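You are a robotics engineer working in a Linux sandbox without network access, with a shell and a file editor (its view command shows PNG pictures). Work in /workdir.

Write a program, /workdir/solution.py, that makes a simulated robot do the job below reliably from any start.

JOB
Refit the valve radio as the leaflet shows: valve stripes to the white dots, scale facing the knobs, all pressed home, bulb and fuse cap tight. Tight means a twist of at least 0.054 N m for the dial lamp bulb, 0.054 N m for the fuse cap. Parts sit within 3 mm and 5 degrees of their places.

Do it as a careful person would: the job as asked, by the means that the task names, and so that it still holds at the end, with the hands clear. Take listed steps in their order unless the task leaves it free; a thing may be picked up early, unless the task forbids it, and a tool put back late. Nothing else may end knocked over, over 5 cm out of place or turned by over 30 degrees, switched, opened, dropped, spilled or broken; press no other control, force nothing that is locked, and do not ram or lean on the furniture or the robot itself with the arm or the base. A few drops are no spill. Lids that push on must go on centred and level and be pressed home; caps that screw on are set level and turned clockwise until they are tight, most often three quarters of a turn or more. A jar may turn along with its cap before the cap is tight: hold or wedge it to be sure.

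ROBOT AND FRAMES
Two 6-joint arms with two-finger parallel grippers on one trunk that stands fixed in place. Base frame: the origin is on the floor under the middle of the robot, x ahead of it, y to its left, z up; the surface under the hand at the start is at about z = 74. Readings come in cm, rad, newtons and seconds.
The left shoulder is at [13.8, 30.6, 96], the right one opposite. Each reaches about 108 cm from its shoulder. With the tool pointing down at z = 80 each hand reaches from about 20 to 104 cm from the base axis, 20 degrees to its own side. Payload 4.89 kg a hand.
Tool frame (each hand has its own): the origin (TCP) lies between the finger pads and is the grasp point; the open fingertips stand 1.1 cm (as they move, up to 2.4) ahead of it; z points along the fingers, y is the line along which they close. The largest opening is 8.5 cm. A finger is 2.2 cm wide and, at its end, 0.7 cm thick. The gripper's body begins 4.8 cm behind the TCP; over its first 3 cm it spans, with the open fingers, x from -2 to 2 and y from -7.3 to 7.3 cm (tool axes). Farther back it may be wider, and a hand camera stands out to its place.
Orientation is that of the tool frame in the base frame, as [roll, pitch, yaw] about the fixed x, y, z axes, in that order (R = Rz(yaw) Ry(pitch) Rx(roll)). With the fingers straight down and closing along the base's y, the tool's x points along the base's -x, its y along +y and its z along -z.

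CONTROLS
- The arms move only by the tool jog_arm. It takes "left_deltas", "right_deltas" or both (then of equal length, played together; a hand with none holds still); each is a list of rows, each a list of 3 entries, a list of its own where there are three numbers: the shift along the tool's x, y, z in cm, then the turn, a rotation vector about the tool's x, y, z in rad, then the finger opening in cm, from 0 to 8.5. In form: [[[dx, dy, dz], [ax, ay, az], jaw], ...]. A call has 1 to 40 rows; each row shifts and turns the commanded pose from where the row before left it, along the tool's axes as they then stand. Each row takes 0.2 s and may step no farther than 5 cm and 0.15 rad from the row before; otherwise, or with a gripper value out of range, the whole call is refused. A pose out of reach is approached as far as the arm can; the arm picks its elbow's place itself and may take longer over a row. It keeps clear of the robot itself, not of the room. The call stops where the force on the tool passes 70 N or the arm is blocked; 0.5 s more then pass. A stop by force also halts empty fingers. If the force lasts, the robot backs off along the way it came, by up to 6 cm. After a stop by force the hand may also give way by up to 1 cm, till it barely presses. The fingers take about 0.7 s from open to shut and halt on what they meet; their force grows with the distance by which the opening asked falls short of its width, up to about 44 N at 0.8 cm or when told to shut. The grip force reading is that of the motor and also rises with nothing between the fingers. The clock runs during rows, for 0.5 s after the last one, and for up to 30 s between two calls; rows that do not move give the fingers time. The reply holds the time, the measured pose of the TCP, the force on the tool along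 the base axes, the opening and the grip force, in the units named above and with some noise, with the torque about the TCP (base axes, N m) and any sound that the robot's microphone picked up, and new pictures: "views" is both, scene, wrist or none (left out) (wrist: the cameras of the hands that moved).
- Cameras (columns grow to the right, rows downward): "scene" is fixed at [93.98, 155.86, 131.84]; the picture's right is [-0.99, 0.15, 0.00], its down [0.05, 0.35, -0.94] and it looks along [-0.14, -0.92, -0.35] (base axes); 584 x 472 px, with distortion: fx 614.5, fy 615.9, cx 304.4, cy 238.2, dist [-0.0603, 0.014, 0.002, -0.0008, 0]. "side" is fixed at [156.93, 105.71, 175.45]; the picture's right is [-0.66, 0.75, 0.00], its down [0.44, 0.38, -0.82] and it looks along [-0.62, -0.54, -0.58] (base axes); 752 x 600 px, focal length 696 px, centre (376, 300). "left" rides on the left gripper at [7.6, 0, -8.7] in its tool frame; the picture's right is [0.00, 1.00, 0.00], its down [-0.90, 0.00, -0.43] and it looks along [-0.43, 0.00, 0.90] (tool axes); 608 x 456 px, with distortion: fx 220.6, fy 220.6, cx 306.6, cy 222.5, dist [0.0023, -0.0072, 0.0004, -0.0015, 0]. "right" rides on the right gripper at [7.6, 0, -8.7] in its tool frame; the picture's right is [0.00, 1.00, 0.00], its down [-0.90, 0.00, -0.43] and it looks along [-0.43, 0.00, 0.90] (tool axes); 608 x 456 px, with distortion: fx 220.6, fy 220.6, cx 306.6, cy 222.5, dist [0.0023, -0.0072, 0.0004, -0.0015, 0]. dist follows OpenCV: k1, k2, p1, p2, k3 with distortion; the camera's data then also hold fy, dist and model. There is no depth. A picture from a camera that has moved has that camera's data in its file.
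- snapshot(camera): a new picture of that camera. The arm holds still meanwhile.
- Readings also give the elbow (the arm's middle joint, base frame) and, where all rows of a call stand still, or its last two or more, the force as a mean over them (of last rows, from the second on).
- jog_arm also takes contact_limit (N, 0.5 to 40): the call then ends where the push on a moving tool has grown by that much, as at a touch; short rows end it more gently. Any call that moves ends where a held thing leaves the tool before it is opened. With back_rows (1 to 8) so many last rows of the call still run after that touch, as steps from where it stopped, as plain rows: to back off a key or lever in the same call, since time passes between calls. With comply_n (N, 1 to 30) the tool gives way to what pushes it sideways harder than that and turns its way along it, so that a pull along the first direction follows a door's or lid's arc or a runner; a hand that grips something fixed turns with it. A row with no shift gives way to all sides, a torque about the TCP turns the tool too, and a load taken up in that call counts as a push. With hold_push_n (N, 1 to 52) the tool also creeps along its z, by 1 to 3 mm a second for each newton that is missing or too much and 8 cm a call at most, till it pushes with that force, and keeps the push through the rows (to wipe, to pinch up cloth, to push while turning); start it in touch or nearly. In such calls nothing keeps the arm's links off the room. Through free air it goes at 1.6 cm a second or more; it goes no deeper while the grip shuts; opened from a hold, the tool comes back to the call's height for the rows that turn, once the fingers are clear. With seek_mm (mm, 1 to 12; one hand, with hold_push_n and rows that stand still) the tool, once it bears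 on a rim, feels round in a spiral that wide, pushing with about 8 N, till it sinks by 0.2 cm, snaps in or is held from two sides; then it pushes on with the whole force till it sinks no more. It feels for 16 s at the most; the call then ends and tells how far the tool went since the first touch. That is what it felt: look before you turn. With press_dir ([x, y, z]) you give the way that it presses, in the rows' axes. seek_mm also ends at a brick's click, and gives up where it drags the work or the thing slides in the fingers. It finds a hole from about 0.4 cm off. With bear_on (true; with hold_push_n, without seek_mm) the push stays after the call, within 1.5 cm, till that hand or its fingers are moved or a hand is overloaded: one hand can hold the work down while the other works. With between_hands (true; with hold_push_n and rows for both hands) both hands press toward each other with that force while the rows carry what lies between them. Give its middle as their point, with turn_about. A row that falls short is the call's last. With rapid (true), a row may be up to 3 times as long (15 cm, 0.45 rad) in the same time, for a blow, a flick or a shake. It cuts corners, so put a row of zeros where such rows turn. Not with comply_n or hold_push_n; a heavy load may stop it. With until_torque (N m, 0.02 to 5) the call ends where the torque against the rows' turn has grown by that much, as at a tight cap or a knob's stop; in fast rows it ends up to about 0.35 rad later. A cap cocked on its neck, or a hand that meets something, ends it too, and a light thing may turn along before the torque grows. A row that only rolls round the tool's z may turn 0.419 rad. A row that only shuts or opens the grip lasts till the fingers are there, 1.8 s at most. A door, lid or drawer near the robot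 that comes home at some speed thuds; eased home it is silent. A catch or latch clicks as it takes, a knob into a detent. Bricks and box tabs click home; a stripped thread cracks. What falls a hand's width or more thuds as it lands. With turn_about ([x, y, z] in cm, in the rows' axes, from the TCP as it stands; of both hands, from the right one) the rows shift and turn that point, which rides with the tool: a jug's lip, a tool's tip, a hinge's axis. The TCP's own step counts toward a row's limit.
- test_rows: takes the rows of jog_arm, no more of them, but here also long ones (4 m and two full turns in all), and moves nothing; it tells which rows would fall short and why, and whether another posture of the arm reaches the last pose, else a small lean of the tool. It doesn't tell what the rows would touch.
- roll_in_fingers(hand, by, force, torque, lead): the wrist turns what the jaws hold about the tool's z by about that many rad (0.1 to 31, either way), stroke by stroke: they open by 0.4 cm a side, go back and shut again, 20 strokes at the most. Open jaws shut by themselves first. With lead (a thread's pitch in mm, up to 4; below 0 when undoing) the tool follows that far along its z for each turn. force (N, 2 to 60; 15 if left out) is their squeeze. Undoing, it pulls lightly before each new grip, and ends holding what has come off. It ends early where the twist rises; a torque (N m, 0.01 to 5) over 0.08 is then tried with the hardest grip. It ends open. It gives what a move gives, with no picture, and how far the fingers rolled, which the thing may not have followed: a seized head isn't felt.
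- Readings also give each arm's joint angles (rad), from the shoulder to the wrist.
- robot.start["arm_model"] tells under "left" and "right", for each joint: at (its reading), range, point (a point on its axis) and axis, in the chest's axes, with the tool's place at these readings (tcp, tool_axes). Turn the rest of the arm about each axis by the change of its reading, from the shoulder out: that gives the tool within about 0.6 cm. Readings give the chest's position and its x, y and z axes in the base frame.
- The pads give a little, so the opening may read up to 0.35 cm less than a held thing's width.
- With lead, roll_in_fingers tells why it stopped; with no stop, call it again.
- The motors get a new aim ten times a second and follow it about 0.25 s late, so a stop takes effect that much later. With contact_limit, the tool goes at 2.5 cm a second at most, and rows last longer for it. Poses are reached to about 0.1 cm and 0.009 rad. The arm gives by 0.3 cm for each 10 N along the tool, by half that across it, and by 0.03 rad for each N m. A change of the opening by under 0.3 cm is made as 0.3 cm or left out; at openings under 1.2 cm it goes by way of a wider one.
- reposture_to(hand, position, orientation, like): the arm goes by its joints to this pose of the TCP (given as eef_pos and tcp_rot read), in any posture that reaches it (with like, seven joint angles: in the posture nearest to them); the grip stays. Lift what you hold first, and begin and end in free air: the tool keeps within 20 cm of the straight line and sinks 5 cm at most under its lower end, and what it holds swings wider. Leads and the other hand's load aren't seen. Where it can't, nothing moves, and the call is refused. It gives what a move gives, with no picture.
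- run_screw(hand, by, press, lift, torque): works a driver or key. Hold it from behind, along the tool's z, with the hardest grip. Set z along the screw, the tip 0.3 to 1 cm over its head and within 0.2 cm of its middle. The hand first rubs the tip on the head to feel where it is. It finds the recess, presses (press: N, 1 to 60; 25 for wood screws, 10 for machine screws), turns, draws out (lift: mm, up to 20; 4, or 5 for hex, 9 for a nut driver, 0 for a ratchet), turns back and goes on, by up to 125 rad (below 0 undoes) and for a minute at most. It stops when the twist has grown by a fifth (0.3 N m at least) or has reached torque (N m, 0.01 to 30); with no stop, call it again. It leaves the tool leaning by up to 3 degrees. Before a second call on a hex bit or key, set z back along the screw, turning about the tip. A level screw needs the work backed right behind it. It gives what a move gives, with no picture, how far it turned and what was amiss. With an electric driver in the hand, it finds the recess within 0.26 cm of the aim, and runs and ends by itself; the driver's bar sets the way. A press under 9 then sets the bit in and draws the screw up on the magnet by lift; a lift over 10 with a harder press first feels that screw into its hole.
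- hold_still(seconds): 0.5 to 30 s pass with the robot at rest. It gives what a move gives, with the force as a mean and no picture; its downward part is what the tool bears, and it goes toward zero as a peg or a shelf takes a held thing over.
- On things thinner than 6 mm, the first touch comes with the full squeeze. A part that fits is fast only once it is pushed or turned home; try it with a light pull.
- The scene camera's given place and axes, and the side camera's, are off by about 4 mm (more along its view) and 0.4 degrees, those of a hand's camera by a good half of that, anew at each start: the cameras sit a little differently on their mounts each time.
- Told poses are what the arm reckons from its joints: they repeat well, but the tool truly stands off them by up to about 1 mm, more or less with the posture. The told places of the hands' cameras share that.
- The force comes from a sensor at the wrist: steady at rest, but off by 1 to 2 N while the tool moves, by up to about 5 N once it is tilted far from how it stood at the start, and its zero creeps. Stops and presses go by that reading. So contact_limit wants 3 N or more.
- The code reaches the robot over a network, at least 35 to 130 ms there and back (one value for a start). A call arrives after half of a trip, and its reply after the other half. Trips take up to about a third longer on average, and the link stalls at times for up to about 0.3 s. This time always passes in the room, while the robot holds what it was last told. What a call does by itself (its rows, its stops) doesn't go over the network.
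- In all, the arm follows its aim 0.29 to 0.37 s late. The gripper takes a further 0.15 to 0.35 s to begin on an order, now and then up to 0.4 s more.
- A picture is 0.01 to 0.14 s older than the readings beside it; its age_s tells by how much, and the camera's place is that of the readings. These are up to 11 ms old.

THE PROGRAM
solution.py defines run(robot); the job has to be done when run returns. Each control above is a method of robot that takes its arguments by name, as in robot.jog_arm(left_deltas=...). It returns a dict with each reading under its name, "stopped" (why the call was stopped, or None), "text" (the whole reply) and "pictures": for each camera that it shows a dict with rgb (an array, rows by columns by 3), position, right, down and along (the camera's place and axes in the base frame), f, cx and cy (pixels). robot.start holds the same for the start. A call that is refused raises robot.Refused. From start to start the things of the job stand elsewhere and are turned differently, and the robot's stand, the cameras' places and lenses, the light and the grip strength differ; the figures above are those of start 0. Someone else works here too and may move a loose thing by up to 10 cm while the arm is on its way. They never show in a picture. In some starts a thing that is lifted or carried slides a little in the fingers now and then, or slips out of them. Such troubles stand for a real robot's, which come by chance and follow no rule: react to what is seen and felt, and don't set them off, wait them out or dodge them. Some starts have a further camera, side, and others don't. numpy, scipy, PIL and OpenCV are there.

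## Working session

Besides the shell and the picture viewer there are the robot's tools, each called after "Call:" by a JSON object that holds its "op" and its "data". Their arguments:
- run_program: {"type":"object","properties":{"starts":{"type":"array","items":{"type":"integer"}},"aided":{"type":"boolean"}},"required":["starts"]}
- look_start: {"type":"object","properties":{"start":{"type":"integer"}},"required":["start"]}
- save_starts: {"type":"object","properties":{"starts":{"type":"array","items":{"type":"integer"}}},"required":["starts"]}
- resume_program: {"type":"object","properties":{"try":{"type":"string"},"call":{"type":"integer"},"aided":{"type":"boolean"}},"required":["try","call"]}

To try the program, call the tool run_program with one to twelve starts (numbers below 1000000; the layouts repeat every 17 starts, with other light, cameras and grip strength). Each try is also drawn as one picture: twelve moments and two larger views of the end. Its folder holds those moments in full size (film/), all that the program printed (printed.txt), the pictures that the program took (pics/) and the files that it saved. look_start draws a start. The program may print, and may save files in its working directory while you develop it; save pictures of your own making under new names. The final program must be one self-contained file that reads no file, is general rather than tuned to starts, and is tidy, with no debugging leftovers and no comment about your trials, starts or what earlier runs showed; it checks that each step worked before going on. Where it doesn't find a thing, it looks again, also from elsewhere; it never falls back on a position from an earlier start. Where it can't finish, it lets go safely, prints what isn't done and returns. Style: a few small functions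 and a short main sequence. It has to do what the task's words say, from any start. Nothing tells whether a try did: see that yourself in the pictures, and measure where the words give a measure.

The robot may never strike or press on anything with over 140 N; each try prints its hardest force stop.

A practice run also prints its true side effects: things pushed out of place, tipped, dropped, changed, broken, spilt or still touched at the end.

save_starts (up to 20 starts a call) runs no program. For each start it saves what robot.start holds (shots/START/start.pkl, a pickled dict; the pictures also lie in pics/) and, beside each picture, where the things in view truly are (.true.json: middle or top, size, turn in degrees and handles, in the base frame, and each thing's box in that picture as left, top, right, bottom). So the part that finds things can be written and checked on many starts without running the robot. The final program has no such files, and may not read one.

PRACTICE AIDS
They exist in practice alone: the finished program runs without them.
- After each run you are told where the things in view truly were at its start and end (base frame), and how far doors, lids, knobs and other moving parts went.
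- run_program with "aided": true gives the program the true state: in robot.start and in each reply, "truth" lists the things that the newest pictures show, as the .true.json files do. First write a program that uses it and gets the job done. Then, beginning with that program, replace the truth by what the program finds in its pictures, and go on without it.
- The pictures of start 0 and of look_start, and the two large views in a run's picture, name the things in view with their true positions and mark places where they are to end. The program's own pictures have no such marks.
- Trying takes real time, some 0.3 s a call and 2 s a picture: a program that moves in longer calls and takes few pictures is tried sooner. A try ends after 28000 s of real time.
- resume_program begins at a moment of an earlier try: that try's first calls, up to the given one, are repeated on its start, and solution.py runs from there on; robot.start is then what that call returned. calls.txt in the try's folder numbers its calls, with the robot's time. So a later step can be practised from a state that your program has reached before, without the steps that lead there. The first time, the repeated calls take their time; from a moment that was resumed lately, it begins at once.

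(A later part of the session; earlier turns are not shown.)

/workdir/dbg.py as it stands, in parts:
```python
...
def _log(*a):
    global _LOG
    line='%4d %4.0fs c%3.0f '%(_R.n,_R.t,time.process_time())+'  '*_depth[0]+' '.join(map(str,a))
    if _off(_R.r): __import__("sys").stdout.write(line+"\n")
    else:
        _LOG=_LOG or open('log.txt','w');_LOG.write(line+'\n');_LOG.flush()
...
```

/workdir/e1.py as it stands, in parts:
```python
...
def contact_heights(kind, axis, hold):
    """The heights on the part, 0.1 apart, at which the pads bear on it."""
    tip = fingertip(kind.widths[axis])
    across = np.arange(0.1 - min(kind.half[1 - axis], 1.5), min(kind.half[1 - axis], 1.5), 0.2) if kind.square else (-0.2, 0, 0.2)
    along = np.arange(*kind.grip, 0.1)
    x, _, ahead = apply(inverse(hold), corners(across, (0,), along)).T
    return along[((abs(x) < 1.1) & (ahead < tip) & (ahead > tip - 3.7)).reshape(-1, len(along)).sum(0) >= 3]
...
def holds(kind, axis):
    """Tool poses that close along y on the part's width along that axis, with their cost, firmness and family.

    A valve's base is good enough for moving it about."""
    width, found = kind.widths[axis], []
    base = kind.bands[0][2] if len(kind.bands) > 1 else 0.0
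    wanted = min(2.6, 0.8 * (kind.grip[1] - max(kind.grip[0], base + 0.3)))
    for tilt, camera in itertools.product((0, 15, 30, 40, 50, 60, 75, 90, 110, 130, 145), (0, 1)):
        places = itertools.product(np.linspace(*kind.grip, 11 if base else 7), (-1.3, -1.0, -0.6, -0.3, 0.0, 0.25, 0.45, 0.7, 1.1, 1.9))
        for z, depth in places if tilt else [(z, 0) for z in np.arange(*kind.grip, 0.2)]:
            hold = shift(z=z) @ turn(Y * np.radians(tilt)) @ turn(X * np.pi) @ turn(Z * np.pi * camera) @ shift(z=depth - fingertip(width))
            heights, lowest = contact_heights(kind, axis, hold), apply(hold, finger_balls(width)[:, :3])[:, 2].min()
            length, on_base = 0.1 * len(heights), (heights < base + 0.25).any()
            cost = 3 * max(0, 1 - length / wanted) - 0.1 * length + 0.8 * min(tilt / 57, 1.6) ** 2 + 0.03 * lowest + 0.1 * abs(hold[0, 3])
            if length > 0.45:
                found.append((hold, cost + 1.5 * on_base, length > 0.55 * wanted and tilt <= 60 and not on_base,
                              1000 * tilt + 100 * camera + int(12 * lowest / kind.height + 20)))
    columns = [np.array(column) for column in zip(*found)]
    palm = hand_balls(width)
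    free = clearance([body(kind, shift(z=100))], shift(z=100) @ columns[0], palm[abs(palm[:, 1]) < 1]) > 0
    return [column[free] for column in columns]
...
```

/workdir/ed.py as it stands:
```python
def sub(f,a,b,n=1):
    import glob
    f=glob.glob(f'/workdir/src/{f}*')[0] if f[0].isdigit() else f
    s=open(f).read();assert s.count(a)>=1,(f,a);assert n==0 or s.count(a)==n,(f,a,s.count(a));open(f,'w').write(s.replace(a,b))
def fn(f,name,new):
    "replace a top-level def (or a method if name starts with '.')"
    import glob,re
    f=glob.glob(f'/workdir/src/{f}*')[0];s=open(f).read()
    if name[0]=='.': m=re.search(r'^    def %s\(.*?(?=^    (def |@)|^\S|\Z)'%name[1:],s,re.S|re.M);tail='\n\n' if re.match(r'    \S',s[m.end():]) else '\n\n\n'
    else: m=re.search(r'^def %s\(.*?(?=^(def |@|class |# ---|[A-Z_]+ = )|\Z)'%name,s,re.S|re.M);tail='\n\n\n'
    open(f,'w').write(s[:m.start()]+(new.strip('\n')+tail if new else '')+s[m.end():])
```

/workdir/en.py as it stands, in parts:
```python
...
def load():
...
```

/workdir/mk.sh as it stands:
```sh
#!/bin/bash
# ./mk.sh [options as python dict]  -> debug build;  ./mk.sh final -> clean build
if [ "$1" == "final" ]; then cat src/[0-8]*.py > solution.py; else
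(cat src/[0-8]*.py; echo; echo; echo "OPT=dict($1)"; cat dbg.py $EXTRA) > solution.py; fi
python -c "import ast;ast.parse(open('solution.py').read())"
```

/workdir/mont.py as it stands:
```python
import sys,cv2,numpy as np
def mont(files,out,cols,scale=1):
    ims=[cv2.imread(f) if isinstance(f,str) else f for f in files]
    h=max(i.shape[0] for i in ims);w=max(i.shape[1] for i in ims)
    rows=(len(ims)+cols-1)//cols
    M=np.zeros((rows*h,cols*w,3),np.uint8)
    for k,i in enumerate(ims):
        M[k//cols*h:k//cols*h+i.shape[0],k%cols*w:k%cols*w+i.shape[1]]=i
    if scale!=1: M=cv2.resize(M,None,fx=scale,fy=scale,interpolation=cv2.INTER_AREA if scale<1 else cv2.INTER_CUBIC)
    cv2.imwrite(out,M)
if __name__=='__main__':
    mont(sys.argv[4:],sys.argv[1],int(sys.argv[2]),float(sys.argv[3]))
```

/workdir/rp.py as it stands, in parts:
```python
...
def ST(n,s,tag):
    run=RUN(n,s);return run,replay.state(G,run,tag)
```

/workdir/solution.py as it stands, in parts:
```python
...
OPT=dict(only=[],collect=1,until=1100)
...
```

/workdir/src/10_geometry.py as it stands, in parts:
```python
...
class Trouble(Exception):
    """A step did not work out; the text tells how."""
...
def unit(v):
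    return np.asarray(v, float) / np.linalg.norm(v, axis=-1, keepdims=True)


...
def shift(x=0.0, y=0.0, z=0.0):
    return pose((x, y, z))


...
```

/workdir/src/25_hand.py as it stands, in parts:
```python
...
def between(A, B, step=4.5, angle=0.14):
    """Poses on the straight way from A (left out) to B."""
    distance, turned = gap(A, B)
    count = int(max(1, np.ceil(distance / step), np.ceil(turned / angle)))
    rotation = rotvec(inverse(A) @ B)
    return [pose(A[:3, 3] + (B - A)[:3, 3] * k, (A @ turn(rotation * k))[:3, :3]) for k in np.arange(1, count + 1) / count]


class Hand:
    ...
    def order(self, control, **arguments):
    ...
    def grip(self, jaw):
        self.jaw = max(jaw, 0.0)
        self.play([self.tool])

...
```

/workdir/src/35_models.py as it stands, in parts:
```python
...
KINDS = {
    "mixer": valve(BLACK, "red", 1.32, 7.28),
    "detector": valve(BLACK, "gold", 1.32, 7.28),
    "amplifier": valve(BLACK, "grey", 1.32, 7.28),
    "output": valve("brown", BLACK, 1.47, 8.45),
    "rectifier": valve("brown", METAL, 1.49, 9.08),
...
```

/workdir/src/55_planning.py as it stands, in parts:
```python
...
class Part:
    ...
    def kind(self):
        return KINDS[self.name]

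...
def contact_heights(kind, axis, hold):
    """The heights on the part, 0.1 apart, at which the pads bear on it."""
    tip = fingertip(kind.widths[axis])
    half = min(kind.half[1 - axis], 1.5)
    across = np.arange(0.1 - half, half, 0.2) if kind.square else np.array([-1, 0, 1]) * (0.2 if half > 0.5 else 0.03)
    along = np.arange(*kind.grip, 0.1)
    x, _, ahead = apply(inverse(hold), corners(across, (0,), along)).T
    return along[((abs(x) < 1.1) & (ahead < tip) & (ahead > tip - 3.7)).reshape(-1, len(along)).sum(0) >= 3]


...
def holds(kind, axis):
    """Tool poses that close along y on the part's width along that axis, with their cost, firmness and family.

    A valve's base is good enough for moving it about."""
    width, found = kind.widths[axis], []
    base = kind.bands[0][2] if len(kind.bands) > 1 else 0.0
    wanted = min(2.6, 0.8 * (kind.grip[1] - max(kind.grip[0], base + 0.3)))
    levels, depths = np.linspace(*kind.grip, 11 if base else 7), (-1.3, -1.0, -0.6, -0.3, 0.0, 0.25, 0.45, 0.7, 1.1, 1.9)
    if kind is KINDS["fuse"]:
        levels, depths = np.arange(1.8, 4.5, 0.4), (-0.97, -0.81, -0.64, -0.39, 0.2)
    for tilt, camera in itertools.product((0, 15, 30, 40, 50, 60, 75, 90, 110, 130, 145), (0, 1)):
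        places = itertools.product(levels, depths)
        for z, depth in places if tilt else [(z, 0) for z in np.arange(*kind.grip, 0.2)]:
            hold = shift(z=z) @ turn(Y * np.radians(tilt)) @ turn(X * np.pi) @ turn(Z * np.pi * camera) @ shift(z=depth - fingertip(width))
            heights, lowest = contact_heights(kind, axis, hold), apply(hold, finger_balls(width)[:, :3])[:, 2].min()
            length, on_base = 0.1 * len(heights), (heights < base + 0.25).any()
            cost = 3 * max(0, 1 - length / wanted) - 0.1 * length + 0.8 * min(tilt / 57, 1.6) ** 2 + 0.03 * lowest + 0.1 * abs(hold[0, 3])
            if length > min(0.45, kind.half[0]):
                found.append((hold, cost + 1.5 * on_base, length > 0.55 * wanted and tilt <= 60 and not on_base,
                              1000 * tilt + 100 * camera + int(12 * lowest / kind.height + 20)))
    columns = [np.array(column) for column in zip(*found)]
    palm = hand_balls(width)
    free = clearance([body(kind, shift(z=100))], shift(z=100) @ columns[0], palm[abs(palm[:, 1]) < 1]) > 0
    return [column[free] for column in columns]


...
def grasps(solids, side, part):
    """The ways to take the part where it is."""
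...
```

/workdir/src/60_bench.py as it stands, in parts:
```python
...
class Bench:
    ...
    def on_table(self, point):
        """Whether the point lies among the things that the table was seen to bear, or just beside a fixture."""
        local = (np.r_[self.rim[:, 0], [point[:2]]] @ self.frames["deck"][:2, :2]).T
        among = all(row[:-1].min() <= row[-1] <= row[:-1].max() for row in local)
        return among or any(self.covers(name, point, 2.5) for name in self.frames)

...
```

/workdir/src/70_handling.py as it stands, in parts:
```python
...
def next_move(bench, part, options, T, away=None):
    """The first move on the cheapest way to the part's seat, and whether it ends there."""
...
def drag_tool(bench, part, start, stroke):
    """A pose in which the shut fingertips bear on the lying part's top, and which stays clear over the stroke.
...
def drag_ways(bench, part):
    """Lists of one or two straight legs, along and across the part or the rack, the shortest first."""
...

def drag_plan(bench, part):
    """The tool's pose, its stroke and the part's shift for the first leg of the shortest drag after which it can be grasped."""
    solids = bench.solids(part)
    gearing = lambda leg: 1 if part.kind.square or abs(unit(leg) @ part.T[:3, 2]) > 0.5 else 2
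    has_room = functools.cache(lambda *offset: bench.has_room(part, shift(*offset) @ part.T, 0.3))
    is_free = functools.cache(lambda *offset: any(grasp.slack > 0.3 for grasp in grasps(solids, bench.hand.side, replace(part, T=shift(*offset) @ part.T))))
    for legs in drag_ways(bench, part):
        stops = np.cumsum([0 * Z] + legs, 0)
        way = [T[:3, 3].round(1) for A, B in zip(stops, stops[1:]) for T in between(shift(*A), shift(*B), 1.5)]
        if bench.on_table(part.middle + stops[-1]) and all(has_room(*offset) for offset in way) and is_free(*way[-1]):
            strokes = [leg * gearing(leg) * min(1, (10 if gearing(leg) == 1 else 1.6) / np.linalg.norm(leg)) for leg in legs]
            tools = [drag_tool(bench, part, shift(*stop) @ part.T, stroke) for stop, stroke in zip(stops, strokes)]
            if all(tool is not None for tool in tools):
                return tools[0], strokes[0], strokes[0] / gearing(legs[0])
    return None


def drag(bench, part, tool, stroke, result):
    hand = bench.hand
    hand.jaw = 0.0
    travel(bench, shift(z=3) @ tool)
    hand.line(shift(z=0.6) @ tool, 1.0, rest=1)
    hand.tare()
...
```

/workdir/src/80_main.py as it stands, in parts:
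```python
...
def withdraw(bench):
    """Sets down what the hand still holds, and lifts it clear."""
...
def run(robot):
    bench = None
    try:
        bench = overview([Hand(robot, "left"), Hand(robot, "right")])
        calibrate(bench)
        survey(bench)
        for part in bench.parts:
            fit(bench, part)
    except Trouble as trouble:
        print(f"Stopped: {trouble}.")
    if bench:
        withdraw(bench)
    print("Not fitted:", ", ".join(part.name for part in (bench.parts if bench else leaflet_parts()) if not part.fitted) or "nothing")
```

```bash
cd /workdir; cat > e.py <<'EOF'
from ed import *
sub('55','''    levels, depths = np.linspace(*kind.grip, 11 if base else 7), (-1.3, -1.0, -0.6, -0.3, 0.0, 0.25, 0.45, 0.7, 1.1, 1.9)
    if kind is KINDS["fuse"]:
        levels, depths = np.arange(1.8, 4.5, 0.4), (-0.97, -0.81, -0.64, -0.39, 0.2)
''','')
sub('55','itertools.product(levels, depths)','itertools.product(np.linspace(*kind.grip, 11 if base else 7), (-1.3, -1.0, -0.6, -0.3, 0.0, 0.25, 0.45, 0.7, 1.1, 1.9))')
sub('55','if length > min(0.45, kind.half[0]):','if length > 0.45:')
sub('55','np.array([-1, 0, 1]) * (0.2 if half > 0.5 else 0.03)','(-0.2, 0, 0.2)')
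sub('80','''    if bench:
        withdraw(bench)
''','''    if bench:
        with contextlib.suppress(Trouble):
            withdraw(bench)
''')
fn('70','drag_plan','''
def drag_plan(bench, part):
    """The tool's pose, its stroke and the part's shift for the first leg of the shortest drag after which it can be grasped.

    Where the hand has no room for any whole leg, the beginning of one will do."""
    solids, moved, begun = bench.solids(part), lambda offset: shift(*offset) @ part.T, None
    gearing = lambda leg: 1 if part.kind.square or abs(unit(leg) @ part.T[:3, 2]) > 0.5 else 2
    stroke_of = lambda leg, most=10.0: leg * gearing(leg) * min(1, (most if gearing(leg) == 1 else 1.6) / np.linalg.norm(leg))
    has_room = functools.cache(lambda *offset: bench.has_room(part, moved(offset), 0.3))
    is_free = functools.cache(lambda *offset: any(grasp.slack > 0.3 for grasp in grasps(solids, bench.hand.side, replace(part, T=moved(offset)))))
    tool_for = functools.cache(lambda stop, stroke: drag_tool(bench, part, moved(stop), np.array(stroke)))
    for legs in drag_ways(bench, part):
        stops = np.cumsum([0 * Z] + legs, 0)
        way = [T[:3, 3].round(1) for A, B in zip(stops, stops[1:]) for T in between(shift(*A), shift(*B), 1.5)]
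        if bench.on_table(part.middle + stops[-1]) and all(has_room(*offset) for offset in way) and is_free(*way[-1]):
            first, short = stroke_of(legs[0]), stroke_of(legs[0], 1.5)
            if all(tool_for(tuple(stop), tuple(stroke_of(leg))) is not None for stop, leg in zip(stops, legs)):
                return tool_for(tuple(stops[0]), tuple(first)), first, first / gearing(legs[0])
            if begun is None and len(legs) == 1 and tool_for(tuple(stops[0]), tuple(short)) is not None:
                begun = tool_for(tuple(stops[0]), tuple(short)), short, short / gearing(legs[0])
    return begun
''')
EOF
python e.py; cat > t.py <<'EOF'
from rp import *
run,b=ST(32,70,'n306')
p=b.parts[4]
for _ in range(4):
    o=grasps(b.solids(p),1,p);m,s=next_move(b,p,o,p.T)
    if m: break
    t=time.time();r=drag_plan(b,p);print(r and (r[1:]),time.time()-t)
    if not r: break
    p.T=shift(*r[2])@p.T
EOF
timeout 500 python t.py 2>&1 | tail -12
cat > x_drop.py <<'EOF'

_travel0=travel;_dropped=set()
def travel(bench,goal):
    start=int(os.getcwd().split('start')[-1].split('_')[0]);i=bench.parts.index(bench.load) if bench.load else -1
    if i not in OPT['drop'].get(start,()) or i in _dropped: return _travel0(bench,goal)
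    _dropped.add(i);rng=np.random.default_rng(start*100+i);hand=bench.hand;play=Hand.play
    def cut(self,poses,**k):
        poses=[T for A,B in zip([self.tool]+poses,poses) for T in between(A,B,4.9,.148)]
        n=int(rng.uniform(.1,.7)*len(poses));poses=(poses+poses[-1:]*4)[:n+4][:40]
        rows=self.rows(poses)
        for r in rows[-4:]: r[2]=bench.grasp.width+1.0
        self.order('jog_arm',**{self.name+'_deltas':rows});return True
    Hand.play=cut
    try: _travel0(bench,goal)
    finally: Hand.play=play
    hand.grip(0);_log('DROP',bench.load.name,hand.tool[:3,3]);raise Trouble('dropped')
EOF
```

```text
 306    0s c  1 next_move -> 0 options; None seat=True
 306    0s c 19 drag_plan -> (array([-1.31, -0.73,  0.  ]), array([-1.31, -0.73,  0.  ]))
(array([-1.31, -0.73,  0.  ]), array([-1.31, -0.73,  0.  ])) 18.11834144592285
 306    0s c 19 next_move -> 0 options; None seat=True
 306    0s c 20 drag_plan -> (array([-2.62, -1.47,  0.  ]), array([-2.62, -1.47,  0.  ]))
(array([-2.62, -1.47,  0.  ]), array([-2.62, -1.47,  0.  ])) 0.4656085968017578
 306    0s c 27 next_move -> 5 options; tilt130 z1.3 x1.8 w3.06 sl0.7 c7.5 goal(53.83 34.81 75.53 ax59 el0) seat=False
```

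```bash
cd /workdir; cp -r src bak/src_034; EXTRA=x_drop.py ./mk.sh "only={s:[0,2,4,9,11,12,14,15,16,17] for s in (86,87,89,93)},drop={s:[0,2,4,9,11,12,14,15,16,17] for s in (86,87,89,93)},troubles=5,until=3100"; timeout 300 python fake.py 3 2>&1 | tail -3
```

```text
3 aer:40 coi:15 coi:50 cap:40,0 bul:60,s1.5 det:90,60,0 out:60,0 rec:110,60,0 mix:60,0 amp:50,0 plu:drag2,60 fus:0,s2.6 t596 cpu70
```

Call:
{"op": "run_program", "data": {"starts": [85,86,87,88,89,90,91,92,93,94,95,97], "aided": true}}

```text
start 85: the program ran to its end; ended at 2418 s after 1390 calls; force stops 0; side effects: none; picture: runs/034_start85/film.png
truly, at the start (base frame, cm): radio chassis middle [76.9, 24.9, 78.8], turned -135.0 degrees; mains fuse middle [48.6, 8.9, 76.4], turned -129.0 degrees; tuning scale middle [48.6, 1.0, 81.2], turned 141.0 degrees; rectifier valve middle [106.0, 39.9, 75.5], turned -136.0 degrees; output valve middle [71.3, 51.6, 75.5], turned 35.0 degrees; detector valve middle [61.1, 39.4, 75.4], turned 161.0 degrees; amplifier valve middle [109.9, 31.8, 75.4], turned 77.0 degrees; mixer valve middle [83.6, 45.5, 75.4], turned -130.0 degrees; square coil can middle [104.2, 56.1, 75.5], turned 137.0 degrees; square coil can middle [73.5, 57.3, 75.5], turned 85.0 degrees; smoothing capacitor middle [95.5, 65.3, 75.5], turned 46.0 degrees; voltage plug middle [83.8, 65.4, 75.0], turned -153.0 degrees; telescopic aerial middle [106.3, 47.6, 80.1], turned -45.0 degrees; round screening can middle [64.7, 2.6, 79.5], turned -129.0 degrees; round screening can middle [60.8, -2.2, 79.5], turned -129.0 degrees; control knob middle [59.9, 6.2, 77.1], turned -129.0 degrees
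truly, at the end (base frame, cm): radio chassis middle [76.9, 24.9, 78.8], turned -135.0 degrees; tuning scale middle [81.7, 15.7, 83.6], turned -135.0 degrees; rectifier valve middle [85.2, 35.0, 81.9], turned -45.0 degrees; output valve middle [80.6, 30.4, 81.6], turned -45.0 degrees; detector valve middle [76.0, 25.9, 81.0], turned -45.0 degrees; amplifier valve middle [71.4, 21.2, 81.0], turned -45.0 degrees; mixer valve middle [66.8, 16.6, 81.0], turned -45.0 degrees; square coil can middle [78.7, 19.5, 80.8], turned 135.0 degrees; square coil can middle [74.1, 14.9, 80.8], turned 135.0 degrees; smoothing capacitor middle [83.9, 24.6, 80.9], turned 135.0 degrees; voltage plug middle [76.5, 35.9, 79.1], turned 135.0 degrees; telescopic aerial middle [94.2, 28.8, 82.4], turned -90.0 degrees; round screening can middle [66.8, 16.6, 82.0], turned -151.0 degrees; round screening can middle [71.4, 21.2, 82.0], turned -105.0 degrees; control knob middle [71.0, 30.8, 79.9], turned -105.0 degrees; control knob middle [61.8, 21.6, 79.9], turned -105.0 degrees
capacitor: the arm was stopped on its way (stopped in row 5 (left hand): the held thing left the tool; the commanded pose is now the measured one)
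failed []
calls 1390 time 2418.1 cpu 152

start 86: the program ran to its end; ended at 2908 s after 1318 calls; force stops 0; side effects: none; picture: runs/034_start86/film.png
truly, at the start (base frame, cm): radio chassis middle [73.4, 28.5, 78.8], turned -135.0 degrees; mains fuse middle [47.1, 11.7, 76.4], turned -151.0 degrees; tuning scale middle [44.2, 4.4, 81.2], turned 119.0 degrees; rectifier valve middle [108.3, 49.3, 75.5], turned 77.0 degrees; output valve middle [74.0, 51.8, 75.5], turned -99.0 degrees; detector valve middle [74.3, 62.4, 77.6], turned 167.0 degrees; amplifier valve middle [101.1, 38.0, 75.4], turned -45.0 degrees; mixer valve middle [104.4, 45.6, 77.6], turned -106.0 degrees; square coil can middle [102.1, 58.7, 75.5], turned 131.0 degrees; square coil can middle [57.2, 33.0, 75.5], turned -163.0 degrees; smoothing capacitor middle [70.7, 58.4, 75.5], turned -106.0 degrees; voltage plug middle [67.5, 48.6, 75.0], turned 126.0 degrees; telescopic aerial middle [102.7, 51.1, 80.1], turned -45.0 degrees; round screening can middle [59.7, -0.1, 79.5], turned -151.0 degrees; round screening can middle [54.3, -3.1, 79.5], turned -151.0 degrees; control knob middle [56.6, 5.0, 77.1], turned -151.0 degrees
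truly, at the end (base frame, cm): radio chassis middle [73.4, 28.5, 78.8], turned -135.0 degrees; mains fuse middle [47.1, 11.7, 76.4], turned -151.0 degrees; tuning scale middle [44.2, 4.4, 81.2], turned 119.0 degrees; rectifier valve middle [108.3, 49.3, 75.5], turned 77.0 degrees; output valve middle [73.5, 51.8, 75.5], turned 172.0 degrees; detector valve middle [74.3, 62.4, 77.6], turned 167.0 degrees; amplifier valve middle [101.1, 38.0, 75.4], turned -45.0 degrees; mixer valve middle [63.3, 20.2, 81.0], turned -45.0 degrees; square coil can middle [75.3, 23.1, 80.8], turned 45.0 degrees; square coil can middle [57.2, 33.0, 75.5], turned -163.0 degrees; smoothing capacitor middle [80.4, 28.2, 80.9], turned 135.0 degrees; voltage plug middle [73.0, 39.5, 79.1], turned 135.0 degrees; telescopic aerial middle [90.7, 32.4, 82.4], turned 41.0 degrees; round screening can middle [63.3, 20.2, 82.0], turned 164.0 degrees; round screening can middle [67.9, 24.8, 82.0], turned 169.0 degrees; control knob middle [64.8, 2.6, 75.5], turned -50.0 degrees
aerial: dropped
aerial: it slipped out of the fingers
coil can: dropped
capacitor: dropped
mixer: dropped
screening can: dropped
screening can: dropped
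plug: dropped
fuse cap: dropped
fuse cap: it did not get tight
fuse cap: it did not get tight
fuse cap: it does not show clearly
fuse cap: it did not get tight
knob: dropped
knob: dropped
failed ['fuse cap']
calls 1318 time 2908.0 cpu 480

start 87: the program ran to its end; ended at 3301 s after 1448 calls; force stops 0; side effects: wireless capacitor on the floor; picture: runs/034_start87/film.png
truly, at the start (base frame, cm): radio chassis middle [73.4, 28.5, 78.8], turned -135.0 degrees; mains fuse middle [40.4, 15.7, 76.4], turned -140.0 degrees; tuning scale middle [38.9, 7.9, 81.2], turned 130.0 degrees; rectifier valve middle [98.3, 46.7, 79.6], turned -45.0 degrees; output valve middle [68.8, 56.1, 75.5], turned -23.0 degrees; detector valve middle [72.5, 50.3, 75.4], turned 98.0 degrees; amplifier valve middle [88.8, 71.7, 75.4], turned -156.0 degrees; mixer valve middle [95.2, 36.7, 75.4], turned 144.0 degrees; square coil can middle [92.1, 61.8, 78.5], turned -45.0 degrees; square coil can middle [77.9, 67.6, 75.5], turned 109.0 degrees; smoothing capacitor middle [108.1, 46.1, 75.5], turned -3.0 degrees; voltage plug middle [69.7, 44.4, 75.0], turned -61.0 degrees; telescopic aerial middle [102.7, 51.2, 80.1], turned -45.0 degrees; round screening can middle [55.0, 6.3, 79.5], turned -140.0 degrees; round screening can middle [50.2, 2.3, 79.5], turned -140.0 degrees; control knob middle [51.0, 10.8, 77.1], turned -140.0 degrees
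truly, at the end (base frame, cm): radio chassis middle [73.4, 28.5, 78.8], turned -135.0 degrees; mains fuse middle [40.4, 15.7, 76.4], turned -140.0 degrees; tuning scale middle [38.9, 7.9, 81.2], turned 130.0 degrees; rectifier valve middle [98.3, 46.7, 79.6], turned -45.0 degrees; output valve middle [68.8, 56.1, 75.5], turned -23.0 degrees; detector valve middle [72.5, 50.3, 75.4], turned 98.0 degrees; amplifier valve middle [88.8, 71.7, 75.4], turned -156.0 degrees; mixer valve middle [115.7, 23.5, 75.4], turned -95.0 degrees; square coil can middle [76.9, 34.8, 82.1], turned -4.0 degrees; square coil can middle [75.2, 23.0, 80.8], turned 45.0 degrees; smoothing capacitor middle [156.0, -3.8, 1.6], turned 165.0 degrees; voltage plug middle [69.7, 44.4, 75.0], turned -61.0 degrees; telescopic aerial middle [90.6, 32.4, 82.4], turned 101.0 degrees; round screening can middle [53.3, 18.3, 76.8], turned 65.0 degrees; round screening can middle [63.3, 20.2, 82.0], turned -120.0 degrees; control knob middle [50.2, 10.6, 77.1], turned -141.0 degrees
aerial: dropped
coil can: dropped
capacitor: dropped
capacitor: it does not show clearly
capacitor: it does not show clearly
capacitor: it does not show clearly
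capacitor: it does not show clearly
mixer: dropped
mixer: the fingers can't get at it
mixer: the fingers can't get at it
mixer: the fingers can't get at it
mixer: the fingers can't get at it
screening can: dropped
screening can: it does not show clearly
screening can: it does not show clearly
screening can: it does not show clearly
screening can: it does not show clearly
(camera=self.name)["pictures"][self.name]
              ~~~~~~~~~~~~~~~~~~~^^^^^^^^^^^^^^^^^^
  File "solution.py", line 2125, in call
    if s.t>OPT.get('until',1e9)+200: raise SystemError('out of time')
                                     ^^^^^^^^^^^^^^^^^^^^^^^^^^^^^^^^
SystemError: out of time

calls 1448 time 3300.5 cpu 1410

start 88: the program ran to its end; ended at 2382 s after 1312 calls; force stops 0; side effects: none; picture: runs/034_start88/film.png
truly, at the start (base frame, cm): radio chassis middle [76.9, 32.0, 78.8], turned -135.0 degrees; mains fuse middle [48.7, 20.8, 76.4], turned -139.0 degrees; tuning scale middle [47.3, 13.0, 81.2], turned 131.0 degrees; rectifier valve middle [100.8, 38.8, 75.5], turned 158.0 degrees; output valve middle [76.8, 54.6, 75.5], turned 45.0 degrees; detector valve middle [82.8, 73.2, 75.4], turned 100.0 degrees; amplifier valve middle [65.4, 54.9, 75.4], turned 56.0 degrees; mixer valve middle [69.1, 46.2, 75.4], turned 26.0 degrees; square coil can middle [96.1, 66.3, 78.5], turned -46.0 degrees; square coil can middle [107.2, 47.2, 75.5], turned 46.0 degrees; smoothing capacitor middle [70.0, 57.6, 75.5], turned 14.0 degrees; voltage plug middle [78.3, 67.4, 75.0], turned 25.0 degrees; telescopic aerial middle [106.5, 55.5, 80.1], turned -46.0 degrees; round screening can middle [63.4, 11.7, 79.5], turned -139.0 degrees; round screening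 can middle [58.7, 7.6, 79.5], turned -139.0 degrees; control knob middle [59.3, 16.1, 77.1], turned -139.0 degrees
truly, at the end (base frame, cm): radio chassis middle [76.9, 32.0, 78.8], turned -135.0 degrees; mains fuse middle [81.1, 47.6, 80.4], turned -119.0 degrees; tuning scale middle [81.7, 22.8, 83.6], turned -135.0 degrees; rectifier valve middle [85.2, 42.1, 81.9], turned -45.0 degrees; output valve middle [80.6, 37.5, 81.6], turned -44.0 degrees; detector valve middle [76.0, 32.9, 81.0], turned -45.0 degrees; amplifier valve middle [71.4, 28.3, 81.0], turned -44.0 degrees; mixer valve middle [66.8, 23.7, 81.0], turned -45.0 degrees; square coil can middle [78.8, 26.6, 80.8], turned -135.0 degrees; square coil can middle [74.2, 22.0, 80.8], turned 135.0 degrees; smoothing capacitor middle [83.9, 31.7, 80.9], turned 135.0 degrees; voltage plug middle [76.5, 43.0, 79.1], turned 135.0 degrees; telescopic aerial middle [94.2, 35.9, 82.4], turned -105.0 degrees; round screening can middle [66.8, 23.7, 82.0], turned -135.0 degrees; round screening can middle [71.4, 28.3, 82.0], turned -109.0 degrees; control knob middle [66.5, 33.2, 79.9], turned -120.0 degrees
screening can: it is no longer where it was
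failed []
calls 1312 time 2381.7 cpu 152

start 89: the program ran to its end; ended at 1857 s after 939 calls; force stops 0; side effects: none; picture: runs/034_start89/film.png
truly, at the start (base frame, cm): radio chassis middle [73.7, 29.3, 78.8], turned 38.0 degrees; mains fuse middle [42.6, 14.9, 76.4], turned -131.0 degrees; tuning scale middle [42.4, 6.9, 81.2], turned 139.0 degrees; rectifier valve middle [104.3, 42.8, 75.5], turned -165.0 degrees; output valve middle [90.3, 70.5, 75.5], turned 136.0 degrees; detector valve middle [88.5, 47.5, 78.7], turned -45.0 degrees; amplifier valve middle [69.1, 56.8, 75.4], turned 104.0 degrees; mixer valve middle [107.3, 48.1, 75.4], turned 117.0 degrees; square coil can middle [97.4, 37.8, 75.5], turned -129.0 degrees; square coil can middle [62.4, 47.4, 75.5], turned 12.0 degrees; smoothing capacitor middle [72.9, 46.1, 75.6], turned 103.0 degrees; voltage plug middle [74.3, 63.8, 75.4], turned 21.0 degrees; telescopic aerial middle [102.7, 51.1, 80.1], turned -45.0 degrees; round screening can middle [58.5, 8.1, 79.5], turned -131.0 degrees; round screening can middle [54.5, 3.4, 79.5], turned -131.0 degrees; control knob middle [53.8, 11.9, 77.1], turned -131.0 degrees
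truly, at the end (base frame, cm): radio chassis middle [73.7, 29.3, 78.8], turned 38.0 degrees; mains fuse middle [42.6, 14.9, 76.4], turned -131.0 degrees; tuning scale middle [42.4, 6.9, 81.2], turned 139.0 degrees; rectifier valve middle [104.3, 42.8, 75.5], turned -165.0 degrees; output valve middle [90.3, 70.5, 75.5], turned 136.0 degrees; detector valve middle [88.5, 47.5, 78.7], turned -45.0 degrees; amplifier valve middle [69.1, 56.8, 75.4], turned 104.0 degrees; mixer valve middle [124.0, 65.8, 75.4], turned 125.0 degrees; square coil can middle [72.5, 35.0, 80.8], turned 128.0 degrees; square coil can middle [62.4, 47.4, 75.5], turned 12.0 degrees; smoothing capacitor middle [66.7, 30.4, 80.9], turned -52.0 degrees; voltage plug middle [72.7, 18.4, 79.1], turned 128.0 degrees; telescopic aerial middle [56.0, 27.6, 82.4], turned -66.0 degrees; round screening can middle [84.7, 36.3, 82.0], turned -107.0 degrees; round screening can middle [79.6, 32.3, 82.0], turned -97.0 degrees; control knob middle [78.8, 22.8, 79.9], turned -112.0 degrees
aerial: dropped
coil can: dropped
capacitor: dropped
mixer: dropped
mixer: the fingers can't get at it
mixer: the fingers can't get at it
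mixer: the fingers can't get at it
mixer: the fingers can't get at it
screening can: dropped
screening can: dropped
plug: dropped
fuse cap: dropped
knob: dropped
knob: dropped
failed ['mixer']
calls 939 time 1857.0 cpu 360

start 90: the program ran to its end; ended at 2706 s after 1518 calls; force stops 0; side effects: none; picture: runs/034_start90/film.png
truly, at the start (base frame, cm): radio chassis middle [72.0, -36.8, 78.8], turned -180.0 degrees; mains fuse middle [42.0, -22.2, 76.4], turned 179.0 degrees; tuning scale middle [35.7, -27.2, 81.2], turned 89.0 degrees; rectifier valve middle [103.1, -12.6, 75.5], turned 176.0 degrees; output valve middle [90.9, -18.7, 75.5], turned 78.0 degrees; detector valve middle [82.0, -18.8, 75.4], turned -38.0 degrees; amplifier valve middle [80.9, -50.8, 75.4], turned 48.0 degrees; mixer valve middle [90.3, -12.5, 75.4], turned 118.0 degrees; square coil can middle [103.3, -48.8, 75.5], turned -24.0 degrees; square coil can middle [83.6, -13.6, 75.5], turned 56.0 degrees; smoothing capacitor middle [70.9, -14.4, 75.5], turned -66.0 degrees; voltage plug middle [111.0, -47.5, 75.0], turned 72.0 degrees; telescopic aerial middle [107.9, -42.6, 80.1], turned -91.0 degrees; round screening can middle [46.9, -38.8, 79.5], turned 179.0 degrees; round screening can middle [40.7, -38.7, 79.5], turned 179.0 degrees; control knob middle [46.8, -32.8, 77.1], turned 179.0 degrees
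truly, at the end (base frame, cm): radio chassis middle [72.0, -36.7, 78.8], turned -180.0 degrees; mains fuse middle [86.0, -28.7, 80.4], turned 165.0 degrees; tuning scale middle [68.9, -46.7, 83.6], turned -180.0 degrees; rectifier valve middle [85.0, -35.5, 81.9], turned -89.0 degrees; output valve middle [78.5, -35.5, 81.6], turned -90.0 degrees; detector valve middle [72.0, -35.5, 81.0], turned -90.0 degrees; amplifier valve middle [65.5, -35.5, 81.0], turned -89.0 degrees; mixer valve middle [59.0, -35.5, 81.0], turned -90.0 degrees; square coil can middle [63.0, -41.9, 80.8], turned 90.0 degrees; square coil can middle [69.5, -41.9, 80.8], turned 90.0 degrees; smoothing capacitor middle [76.8, -41.9, 80.9], turned 90.0 degrees; voltage plug middle [79.5, -28.7, 79.1], turned 90.0 degrees; telescopic aerial middle [87.0, -46.2, 82.4], turned -179.0 degrees; round screening can middle [59.0, -35.5, 82.0], turned 180.0 degrees; round screening can middle [65.5, -35.5, 82.0], turned -165.0 degrees; control knob middle [65.5, -28.5, 79.9], turned 134.0 degrees
knob: the fingers did not close on it
failed []
calls 1518 time 2706.2 cpu 171

start 91: the program ran to its end; ended at 2770 s after 1483 calls; force stops 0; side effects: none; picture: runs/034_start91/film.png
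truly, at the start (base frame, cm): radio chassis middle [73.4, 28.5, 78.8], turned -135.0 degrees; mains fuse middle [45.0, 14.6, 76.4], turned -136.0 degrees; tuning scale middle [44.1, 6.7, 81.2], turned 134.0 degrees; rectifier valve middle [107.9, 53.1, 75.5], turned 129.0 degrees; output valve middle [97.4, 56.4, 79.3], turned -45.0 degrees; detector valve middle [104.8, 43.0, 75.4], turned 121.0 degrees; amplifier valve middle [102.5, 36.5, 75.4], turned -6.0 degrees; mixer valve middle [89.6, 71.1, 75.4], turned -150.0 degrees; square coil can middle [75.9, 51.9, 75.5], turned 116.0 degrees; square coil can middle [77.0, 65.0, 75.5], turned 44.0 degrees; smoothing capacitor middle [64.0, 48.7, 75.5], turned -87.0 degrees; voltage plug middle [86.9, 42.4, 75.0], turned -62.0 degrees; telescopic aerial middle [102.7, 51.1, 80.1], turned -45.0 degrees; round screening can middle [60.3, 6.4, 79.5], turned -136.0 degrees; round screening can middle [55.8, 2.1, 79.5], turned -136.0 degrees; control knob middle [56.0, 10.6, 77.1], turned -136.0 degrees
truly, at the end (base frame, cm): radio chassis middle [73.4, 28.4, 78.8], turned -135.0 degrees; tuning scale middle [78.2, 19.2, 83.6], turned -135.0 degrees; rectifier valve middle [81.6, 38.5, 81.9], turned -44.0 degrees; output valve middle [77.1, 34.0, 81.6], turned -45.0 degrees; detector valve middle [72.5, 29.3, 81.0], turned -45.0 degrees; amplifier valve middle [67.9, 24.7, 81.0], turned -45.0 degrees; mixer valve middle [63.3, 20.1, 81.0], turned -44.0 degrees; square coil can middle [75.2, 23.1, 80.8], turned 135.0 degrees; square coil can middle [70.7, 18.4, 80.8], turned 135.0 degrees; smoothing capacitor middle [80.5, 28.3, 80.9], turned 135.0 degrees; voltage plug middle [73.0, 39.5, 79.1], turned 135.0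 degrees; telescopic aerial middle [90.6, 32.4, 82.4], turned -105.0 degrees; round screening can middle [67.9, 24.7, 82.0], turned -121.0 degrees; round screening can middle [63.3, 20.1, 82.0], turned -150.0 degrees; control knob middle [67.5, 34.3, 79.9], turned -120.0 degrees; control knob middle [62.9, 29.7, 79.9], turned -105.0 degrees
failed []
calls 1483 time 2770.1 cpu 165

start 92: the program ran to its end; ended at 2713 s after 1507 calls; force stops 0; side effects: none; picture: runs/034_start92/film.png
truly, at the start (base frame, cm): radio chassis middle [64.9, 35.4, 78.8], turned 135.0 degrees; mains fuse middle [47.0, 20.4, 76.4], turned -141.0 degrees; tuning scale middle [45.3, 12.6, 81.2], turned 129.0 degrees; rectifier valve middle [103.8, 49.4, 75.5], turned -128.0 degrees; output valve middle [83.3, 47.7, 75.5], turned 108.0 degrees; detector valve middle [82.0, 40.9, 75.4], turned -14.0 degrees; amplifier valve middle [107.6, 60.5, 75.4], turned -168.0 degrees; mixer valve middle [69.0, 56.3, 75.4], turned 173.0 degrees; square coil can middle [97.5, 42.1, 75.5], turned 95.0 degrees; square coil can middle [109.0, 54.2, 75.5], turned 87.0 degrees; smoothing capacitor middle [75.3, 57.6, 75.5], turned 38.0 degrees; voltage plug middle [98.7, 69.1, 75.0], turned -135.0 degrees; telescopic aerial middle [102.7, 58.2, 80.1], turned -45.0 degrees; round screening can middle [61.4, 10.9, 79.5], turned -141.0 degrees; round screening can middle [56.5, 7.0, 79.5], turned -141.0 degrees; control knob middle [57.5, 15.4, 77.1], turned -141.0 degrees
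truly, at the end (base frame, cm): radio chassis middle [64.9, 35.4, 78.8], turned 135.0 degrees; tuning scale middle [55.7, 30.5, 83.6], turned 135.0 degrees; rectifier valve middle [75.1, 27.1, 81.9], turned -135.0 degrees; output valve middle [70.5, 31.7, 81.6], turned -135.0 degrees; detector valve middle [65.8, 36.3, 81.0], turned -135.0 degrees; amplifier valve middle [61.3, 40.9, 81.0], turned -135.0 degrees; mixer valve middle [56.6, 45.5, 81.0], turned -135.0 degrees; square coil can middle [54.9, 38.1, 80.8], turned 45.0 degrees; square coil can middle [59.5, 33.5, 80.8], turned 135.0 degrees; smoothing capacitor middle [64.7, 28.4, 80.9], turned -135.0 degrees; voltage plug middle [75.9, 35.8, 79.1], turned 45.0 degrees; telescopic aerial middle [68.9, 18.1, 82.4], turned -45.0 degrees; round screening can middle [61.2, 40.9, 82.0], turned -120.0 degrees; round screening can middle [56.6, 45.5, 82.0], turned -127.0 degrees; control knob middle [70.8, 41.3, 79.9], turned -105.0 degrees; control knob middle [66.2, 45.8, 79.9], turned -105.0 degrees
coil can: the fingers met something on their way down
failed []
calls 1507 time 2712.8 cpu 154

start 93: the program ran to its end; ended at 3301 s after 1485 calls; force stops 0; side effects: none; picture: runs/034_start93/film.png
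truly, at the start (base frame, cm): radio chassis middle [73.4, 28.5, 78.8], turned -135.0 degrees; mains fuse middle [45.3, 11.6, 76.4], turned -149.0 degrees; tuning scale middle [42.6, 4.1, 81.2], turned 121.0 degrees; rectifier valve middle [74.6, 64.1, 75.5], turned -138.0 degrees; output valve middle [67.7, 47.7, 75.5], turned 72.0 degrees; detector valve middle [88.5, 47.5, 78.7], turned -45.0 degrees; amplifier valve middle [108.2, 44.8, 75.4], turned 63.0 degrees; mixer valve middle [102.3, 58.0, 75.4], turned 49.0 degrees; square coil can middle [73.0, 53.7, 75.5], turned -170.0 degrees; square coil can middle [97.4, 32.2, 75.5], turned 55.0 degrees; smoothing capacitor middle [101.4, 36.6, 75.5], turned -18.0 degrees; voltage plug middle [66.1, 53.0, 75.0], turned 109.0 degrees; telescopic aerial middle [102.7, 51.1, 80.1], turned -45.0 degrees; round screening can middle [58.3, 0.2, 79.5], turned -149.0 degrees; round screening can middle [53.0, -3.0, 79.5], turned -149.0 degrees; control knob middle [55.1, 5.3, 77.1], turned -149.0 degrees
truly, at the end (base frame, cm): radio chassis middle [73.4, 28.5, 78.8], turned -135.0 degrees; tuning scale middle [42.6, 4.1, 81.2], turned 121.0 degrees; rectifier valve middle [74.6, 64.1, 75.5], turned -138.0 degrees; output valve middle [67.7, 47.7, 75.5], turned 72.0 degrees; detector valve middle [88.5, 47.5, 78.7], turned -45.0 degrees; amplifier valve middle [112.3, 52.2, 75.4], turned -119.0 degrees; mixer valve middle [63.3, 20.1, 81.0], turned -45.0 degrees; square coil can middle [75.2, 23.1, 80.8], turned 135.0 degrees; square coil can middle [95.6, 29.9, 75.5], turned 69.0 degrees; smoothing capacitor middle [80.4, 28.2, 80.9], turned 135.0 degrees; voltage plug middle [66.1, 53.0, 75.0], turned 109.0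 degrees; telescopic aerial middle [97.5, 33.6, 74.8], turned 69.0 degrees; round screening can middle [63.3, 20.1, 82.1], turned -157.0 degrees; round screening can middle [53.1, -2.9, 79.5], turned -117.0 degrees; control knob middle [55.1, 5.3, 77.1], turned -149.0 degrees; control knob middle [50.4, 2.4, 77.1], turned -149.0 degrees
aerial: dropped
aerial: it does not show clearly
aerial: it does not show clearly
aerial: it does not show clearly
aerial: it does not show clearly
coil can: dropped
capacitor: the fingers met something on their way down
capacitor: the fingers met something on their way down
capacitor: dropped
mixer: dropped
screening can: dropped
screening can: it did not go in
screening can: it did not go in
screening can: it did not go in
screening can: it did not go in
screening can: it does not show clearly
screening can: it does not show clearly
screening can: it does not show clearly
(camera=self.name)["pictures"][self.name]
              ~~~~~~~~~~~~~~~~~~~^^^^^^^^^^^^^^^^^^
  File "solution.py", line 2125, in call
    if s.t>OPT.get('until',1e9)+200: raise SystemError('out of time')
                                     ^^^^^^^^^^^^^^^^^^^^^^^^^^^^^^^^
SystemError: out of time

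calls 1485 time 3300.8 cpu 934

start 94: the program ran to its end; ended at 2399 s after 1298 calls; force stops 0; side effects: none; picture: runs/034_start94/film.png
truly, at the start (base frame, cm): radio chassis middle [69.9, -32.9, 78.8], turned 94.0 degrees; mains fuse middle [40.8, -24.5, 76.4], turned -176.0 degrees; tuning scale middle [35.0, -30.0, 81.2], turned 94.0 degrees; rectifier valve middle [102.5, -41.5, 79.6], turned -90.0 degrees; output valve middle [110.6, -48.4, 75.5], turned -25.0 degrees; detector valve middle [85.5, -41.4, 75.4], turned -122.0 degrees; amplifier valve middle [102.8, -34.3, 78.7], turned 57.0 degrees; mixer valve middle [102.0, -53.7, 75.4], turned 101.0 degrees; square coil can middle [91.5, -12.3, 75.5], turned -35.0 degrees; square coil can middle [87.7, -49.6, 75.5], turned -106.0 degrees; smoothing capacitor middle [91.1, -42.8, 75.5], turned -117.0 degrees; voltage plug middle [89.5, -23.9, 75.0], turned 22.0 degrees; telescopic aerial middle [108.8, -41.5, 80.1], turned -90.0 degrees; round screening can middle [47.2, -40.6, 79.5], turned -176.0 degrees; round screening can middle [41.0, -41.1, 79.5], turned -176.0 degrees; control knob middle [46.5, -34.6, 77.1], turned -176.0 degrees
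truly, at the end (base frame, cm): radio chassis middle [70.0, -32.9, 78.8], turned 94.0 degrees; tuning scale middle [59.9, -30.6, 83.6], turned 94.0 degrees; rectifier valve middle [72.2, -45.7, 81.9], turned -175.0 degrees; output valve middle [71.7, -39.3, 81.6], turned -176.0 degrees; detector valve middle [71.2, -32.8, 81.0], turned -176.0 degrees; amplifier valve middle [70.8, -26.3, 81.0], turned -176.0 degrees; mixer valve middle [70.3, -19.8, 81.0], turned -176.0 degrees; square coil can middle [64.7, -30.8, 80.8], turned 4.0 degrees; square coil can middle [64.2, -24.3, 80.8], turned 4.0 degrees; smoothing capacitor middle [65.2, -38.1, 80.9], turned -176.0 degrees; voltage plug middle [78.5, -39.8, 79.1], turned 4.0 degrees; telescopic aerial middle [61.6, -48.5, 82.4], turned -101.0 degrees; round screening can middle [70.3, -19.8, 82.0], turned -131.0 degrees; round screening can middle [70.7, -26.3, 82.0], turned 170.0 degrees; control knob middle [78.2, -32.3, 79.9], turned -161.0 degrees; control knob middle [77.3, -19.3, 79.9], turned -161.0 degrees
coil can: the fingers did not close on it
failed []
calls 1298 time 2399.1 cpu 122

start 95: the program ran to its end; ended at 2970 s after 1596 calls; force stops 0; side effects: none; picture: runs/034_start95/film.png
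truly, at the start (base frame, cm): radio chassis middle [76.9, 24.9, 78.8], turned -135.0 degrees; mains fuse middle [53.4, 2.8, 76.4], turned -142.0 degrees; tuning scale middle [51.5, -4.9, 81.2], turned 128.0 degrees; rectifier valve middle [95.2, 22.6, 75.5], turned -134.0 degrees; output valve middle [101.0, 52.9, 79.3], turned -45.0 degrees; detector valve middle [103.7, 56.2, 75.4], turned -127.0 degrees; amplifier valve middle [101.6, 35.5, 75.4], turned 118.0 degrees; mixer valve middle [75.4, 45.4, 75.4], turned 70.0 degrees; square coil can middle [72.0, 54.6, 75.5], turned 133.0 degrees; square coil can middle [83.8, 65.5, 75.5], turned -122.0 degrees; smoothing capacitor middle [110.9, 41.0, 75.5], turned -35.0 degrees; voltage plug middle [57.4, 39.2, 75.0], turned -70.0 degrees; telescopic aerial middle [106.3, 47.6, 80.1], turned -45.0 degrees; round screening can middle [67.6, -7.1, 79.5], turned -142.0 degrees; round screening can middle [62.6, -10.9, 79.5], turned -142.0 degrees; control knob middle [63.7, -2.4, 77.1], turned -142.0 degrees
truly, at the end (base frame, cm): radio chassis middle [76.9, 24.9, 78.8], turned -135.0 degrees; tuning scale middle [81.8, 15.8, 83.6], turned -135.0 degrees; rectifier valve middle [85.2, 35.0, 81.9], turned -44.0 degrees; output valve middle [80.6, 30.4, 81.6], turned -44.0 degrees; detector valve middle [76.0, 25.8, 81.0], turned -45.0 degrees; amplifier valve middle [71.4, 21.3, 81.0], turned -45.0 degrees; mixer valve middle [66.8, 16.7, 81.0], turned -44.0 degrees; square coil can middle [74.2, 14.9, 80.8], turned 135.0 degrees; square coil can middle [78.8, 19.5, 80.8], turned 135.0 degrees; smoothing capacitor middle [84.0, 24.7, 80.9], turned 135.0 degrees; voltage plug middle [76.5, 35.9, 79.1], turned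 135.0 degrees; telescopic aerial middle [94.2, 28.9, 82.4], turned -90.0 degrees; round screening can middle [66.8, 16.6, 82.0], turned -150.0 degrees; round screening can middle [71.4, 21.2, 82.0], turned -102.0 degrees; control knob middle [66.5, 26.2, 79.9], turned -120.0 degrees; control knob middle [61.9, 21.6, 79.9], turned -104.0 degrees
capacitor: it is no longer where it was
failed []
calls 1596 time 2970.2 cpu 161

start 97: the program ran to its end; ended at 2447 s after 1325 calls; force stops 0; side effects: none; picture: runs/034_start97/film.png
truly, at the start (base frame, cm): radio chassis middle [73.4, 28.5, 78.8], turned -135.0 degrees; mains fuse middle [41.6, 16.6, 76.4], turned -132.0 degrees; tuning scale middle [41.2, 8.7, 81.2], turned 138.0 degrees; rectifier valve middle [102.2, 40.1, 75.5], turned -172.0 degrees; output valve middle [107.4, 53.1, 75.5], turned -45.0 degrees; detector valve middle [82.9, 52.8, 78.7], turned 164.0 degrees; amplifier valve middle [97.2, 34.7, 75.4], turned 26.0 degrees; mixer valve middle [72.3, 57.0, 75.4], turned -141.0 degrees; square coil can middle [73.3, 49.0, 75.5], turned 46.0 degrees; square coil can middle [76.7, 66.0, 75.5], turned -137.0 degrees; smoothing capacitor middle [87.7, 57.3, 78.6], turned -45.0 degrees; voltage plug middle [92.3, 61.6, 76.8], turned -72.0 degrees; telescopic aerial middle [102.7, 51.1, 80.1], turned -45.0 degrees; round screening can middle [57.4, 9.6, 79.5], turned -132.0 degrees; round screening can middle [53.2, 4.9, 79.5], turned -132.0 degrees; control knob middle [52.7, 13.4, 77.1], turned -132.0 degrees
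truly, at the end (base frame, cm): radio chassis middle [73.3, 28.5, 78.8], turned -135.0 degrees; tuning scale middle [78.2, 19.3, 83.6], turned -135.0 degrees; rectifier valve middle [81.6, 38.5, 81.9], turned -45.0 degrees; output valve middle [77.1, 34.0, 81.6], turned -45.0 degrees; detector valve middle [72.5, 29.3, 81.0], turned -45.0 degrees; amplifier valve middle [67.9, 24.7, 81.0], turned -45.0 degrees; mixer valve middle [63.3, 20.2, 81.0], turned -45.0 degrees; square coil can middle [70.6, 18.5, 80.8], turned 135.0 degrees; square coil can middle [75.2, 23.1, 80.8], turned 135.0 degrees; smoothing capacitor middle [80.4, 28.2, 80.9], turned 135.0 degrees; voltage plug middle [73.0, 39.5, 79.1], turned 135.0 degrees; telescopic aerial middle [90.6, 32.4, 82.4], turned -105.0 degrees; round screening can middle [63.3, 20.2, 82.0], turned -150.0 degrees; round screening can middle [67.9, 24.7, 82.0], turned -105.0 degrees; control knob middle [62.9, 29.7, 79.9], turned -120.0 degrees; control knob middle [58.3, 25.1, 79.9], turned -105.0 degrees
failed []
calls 1325 time 2446.8 cpu 148
```

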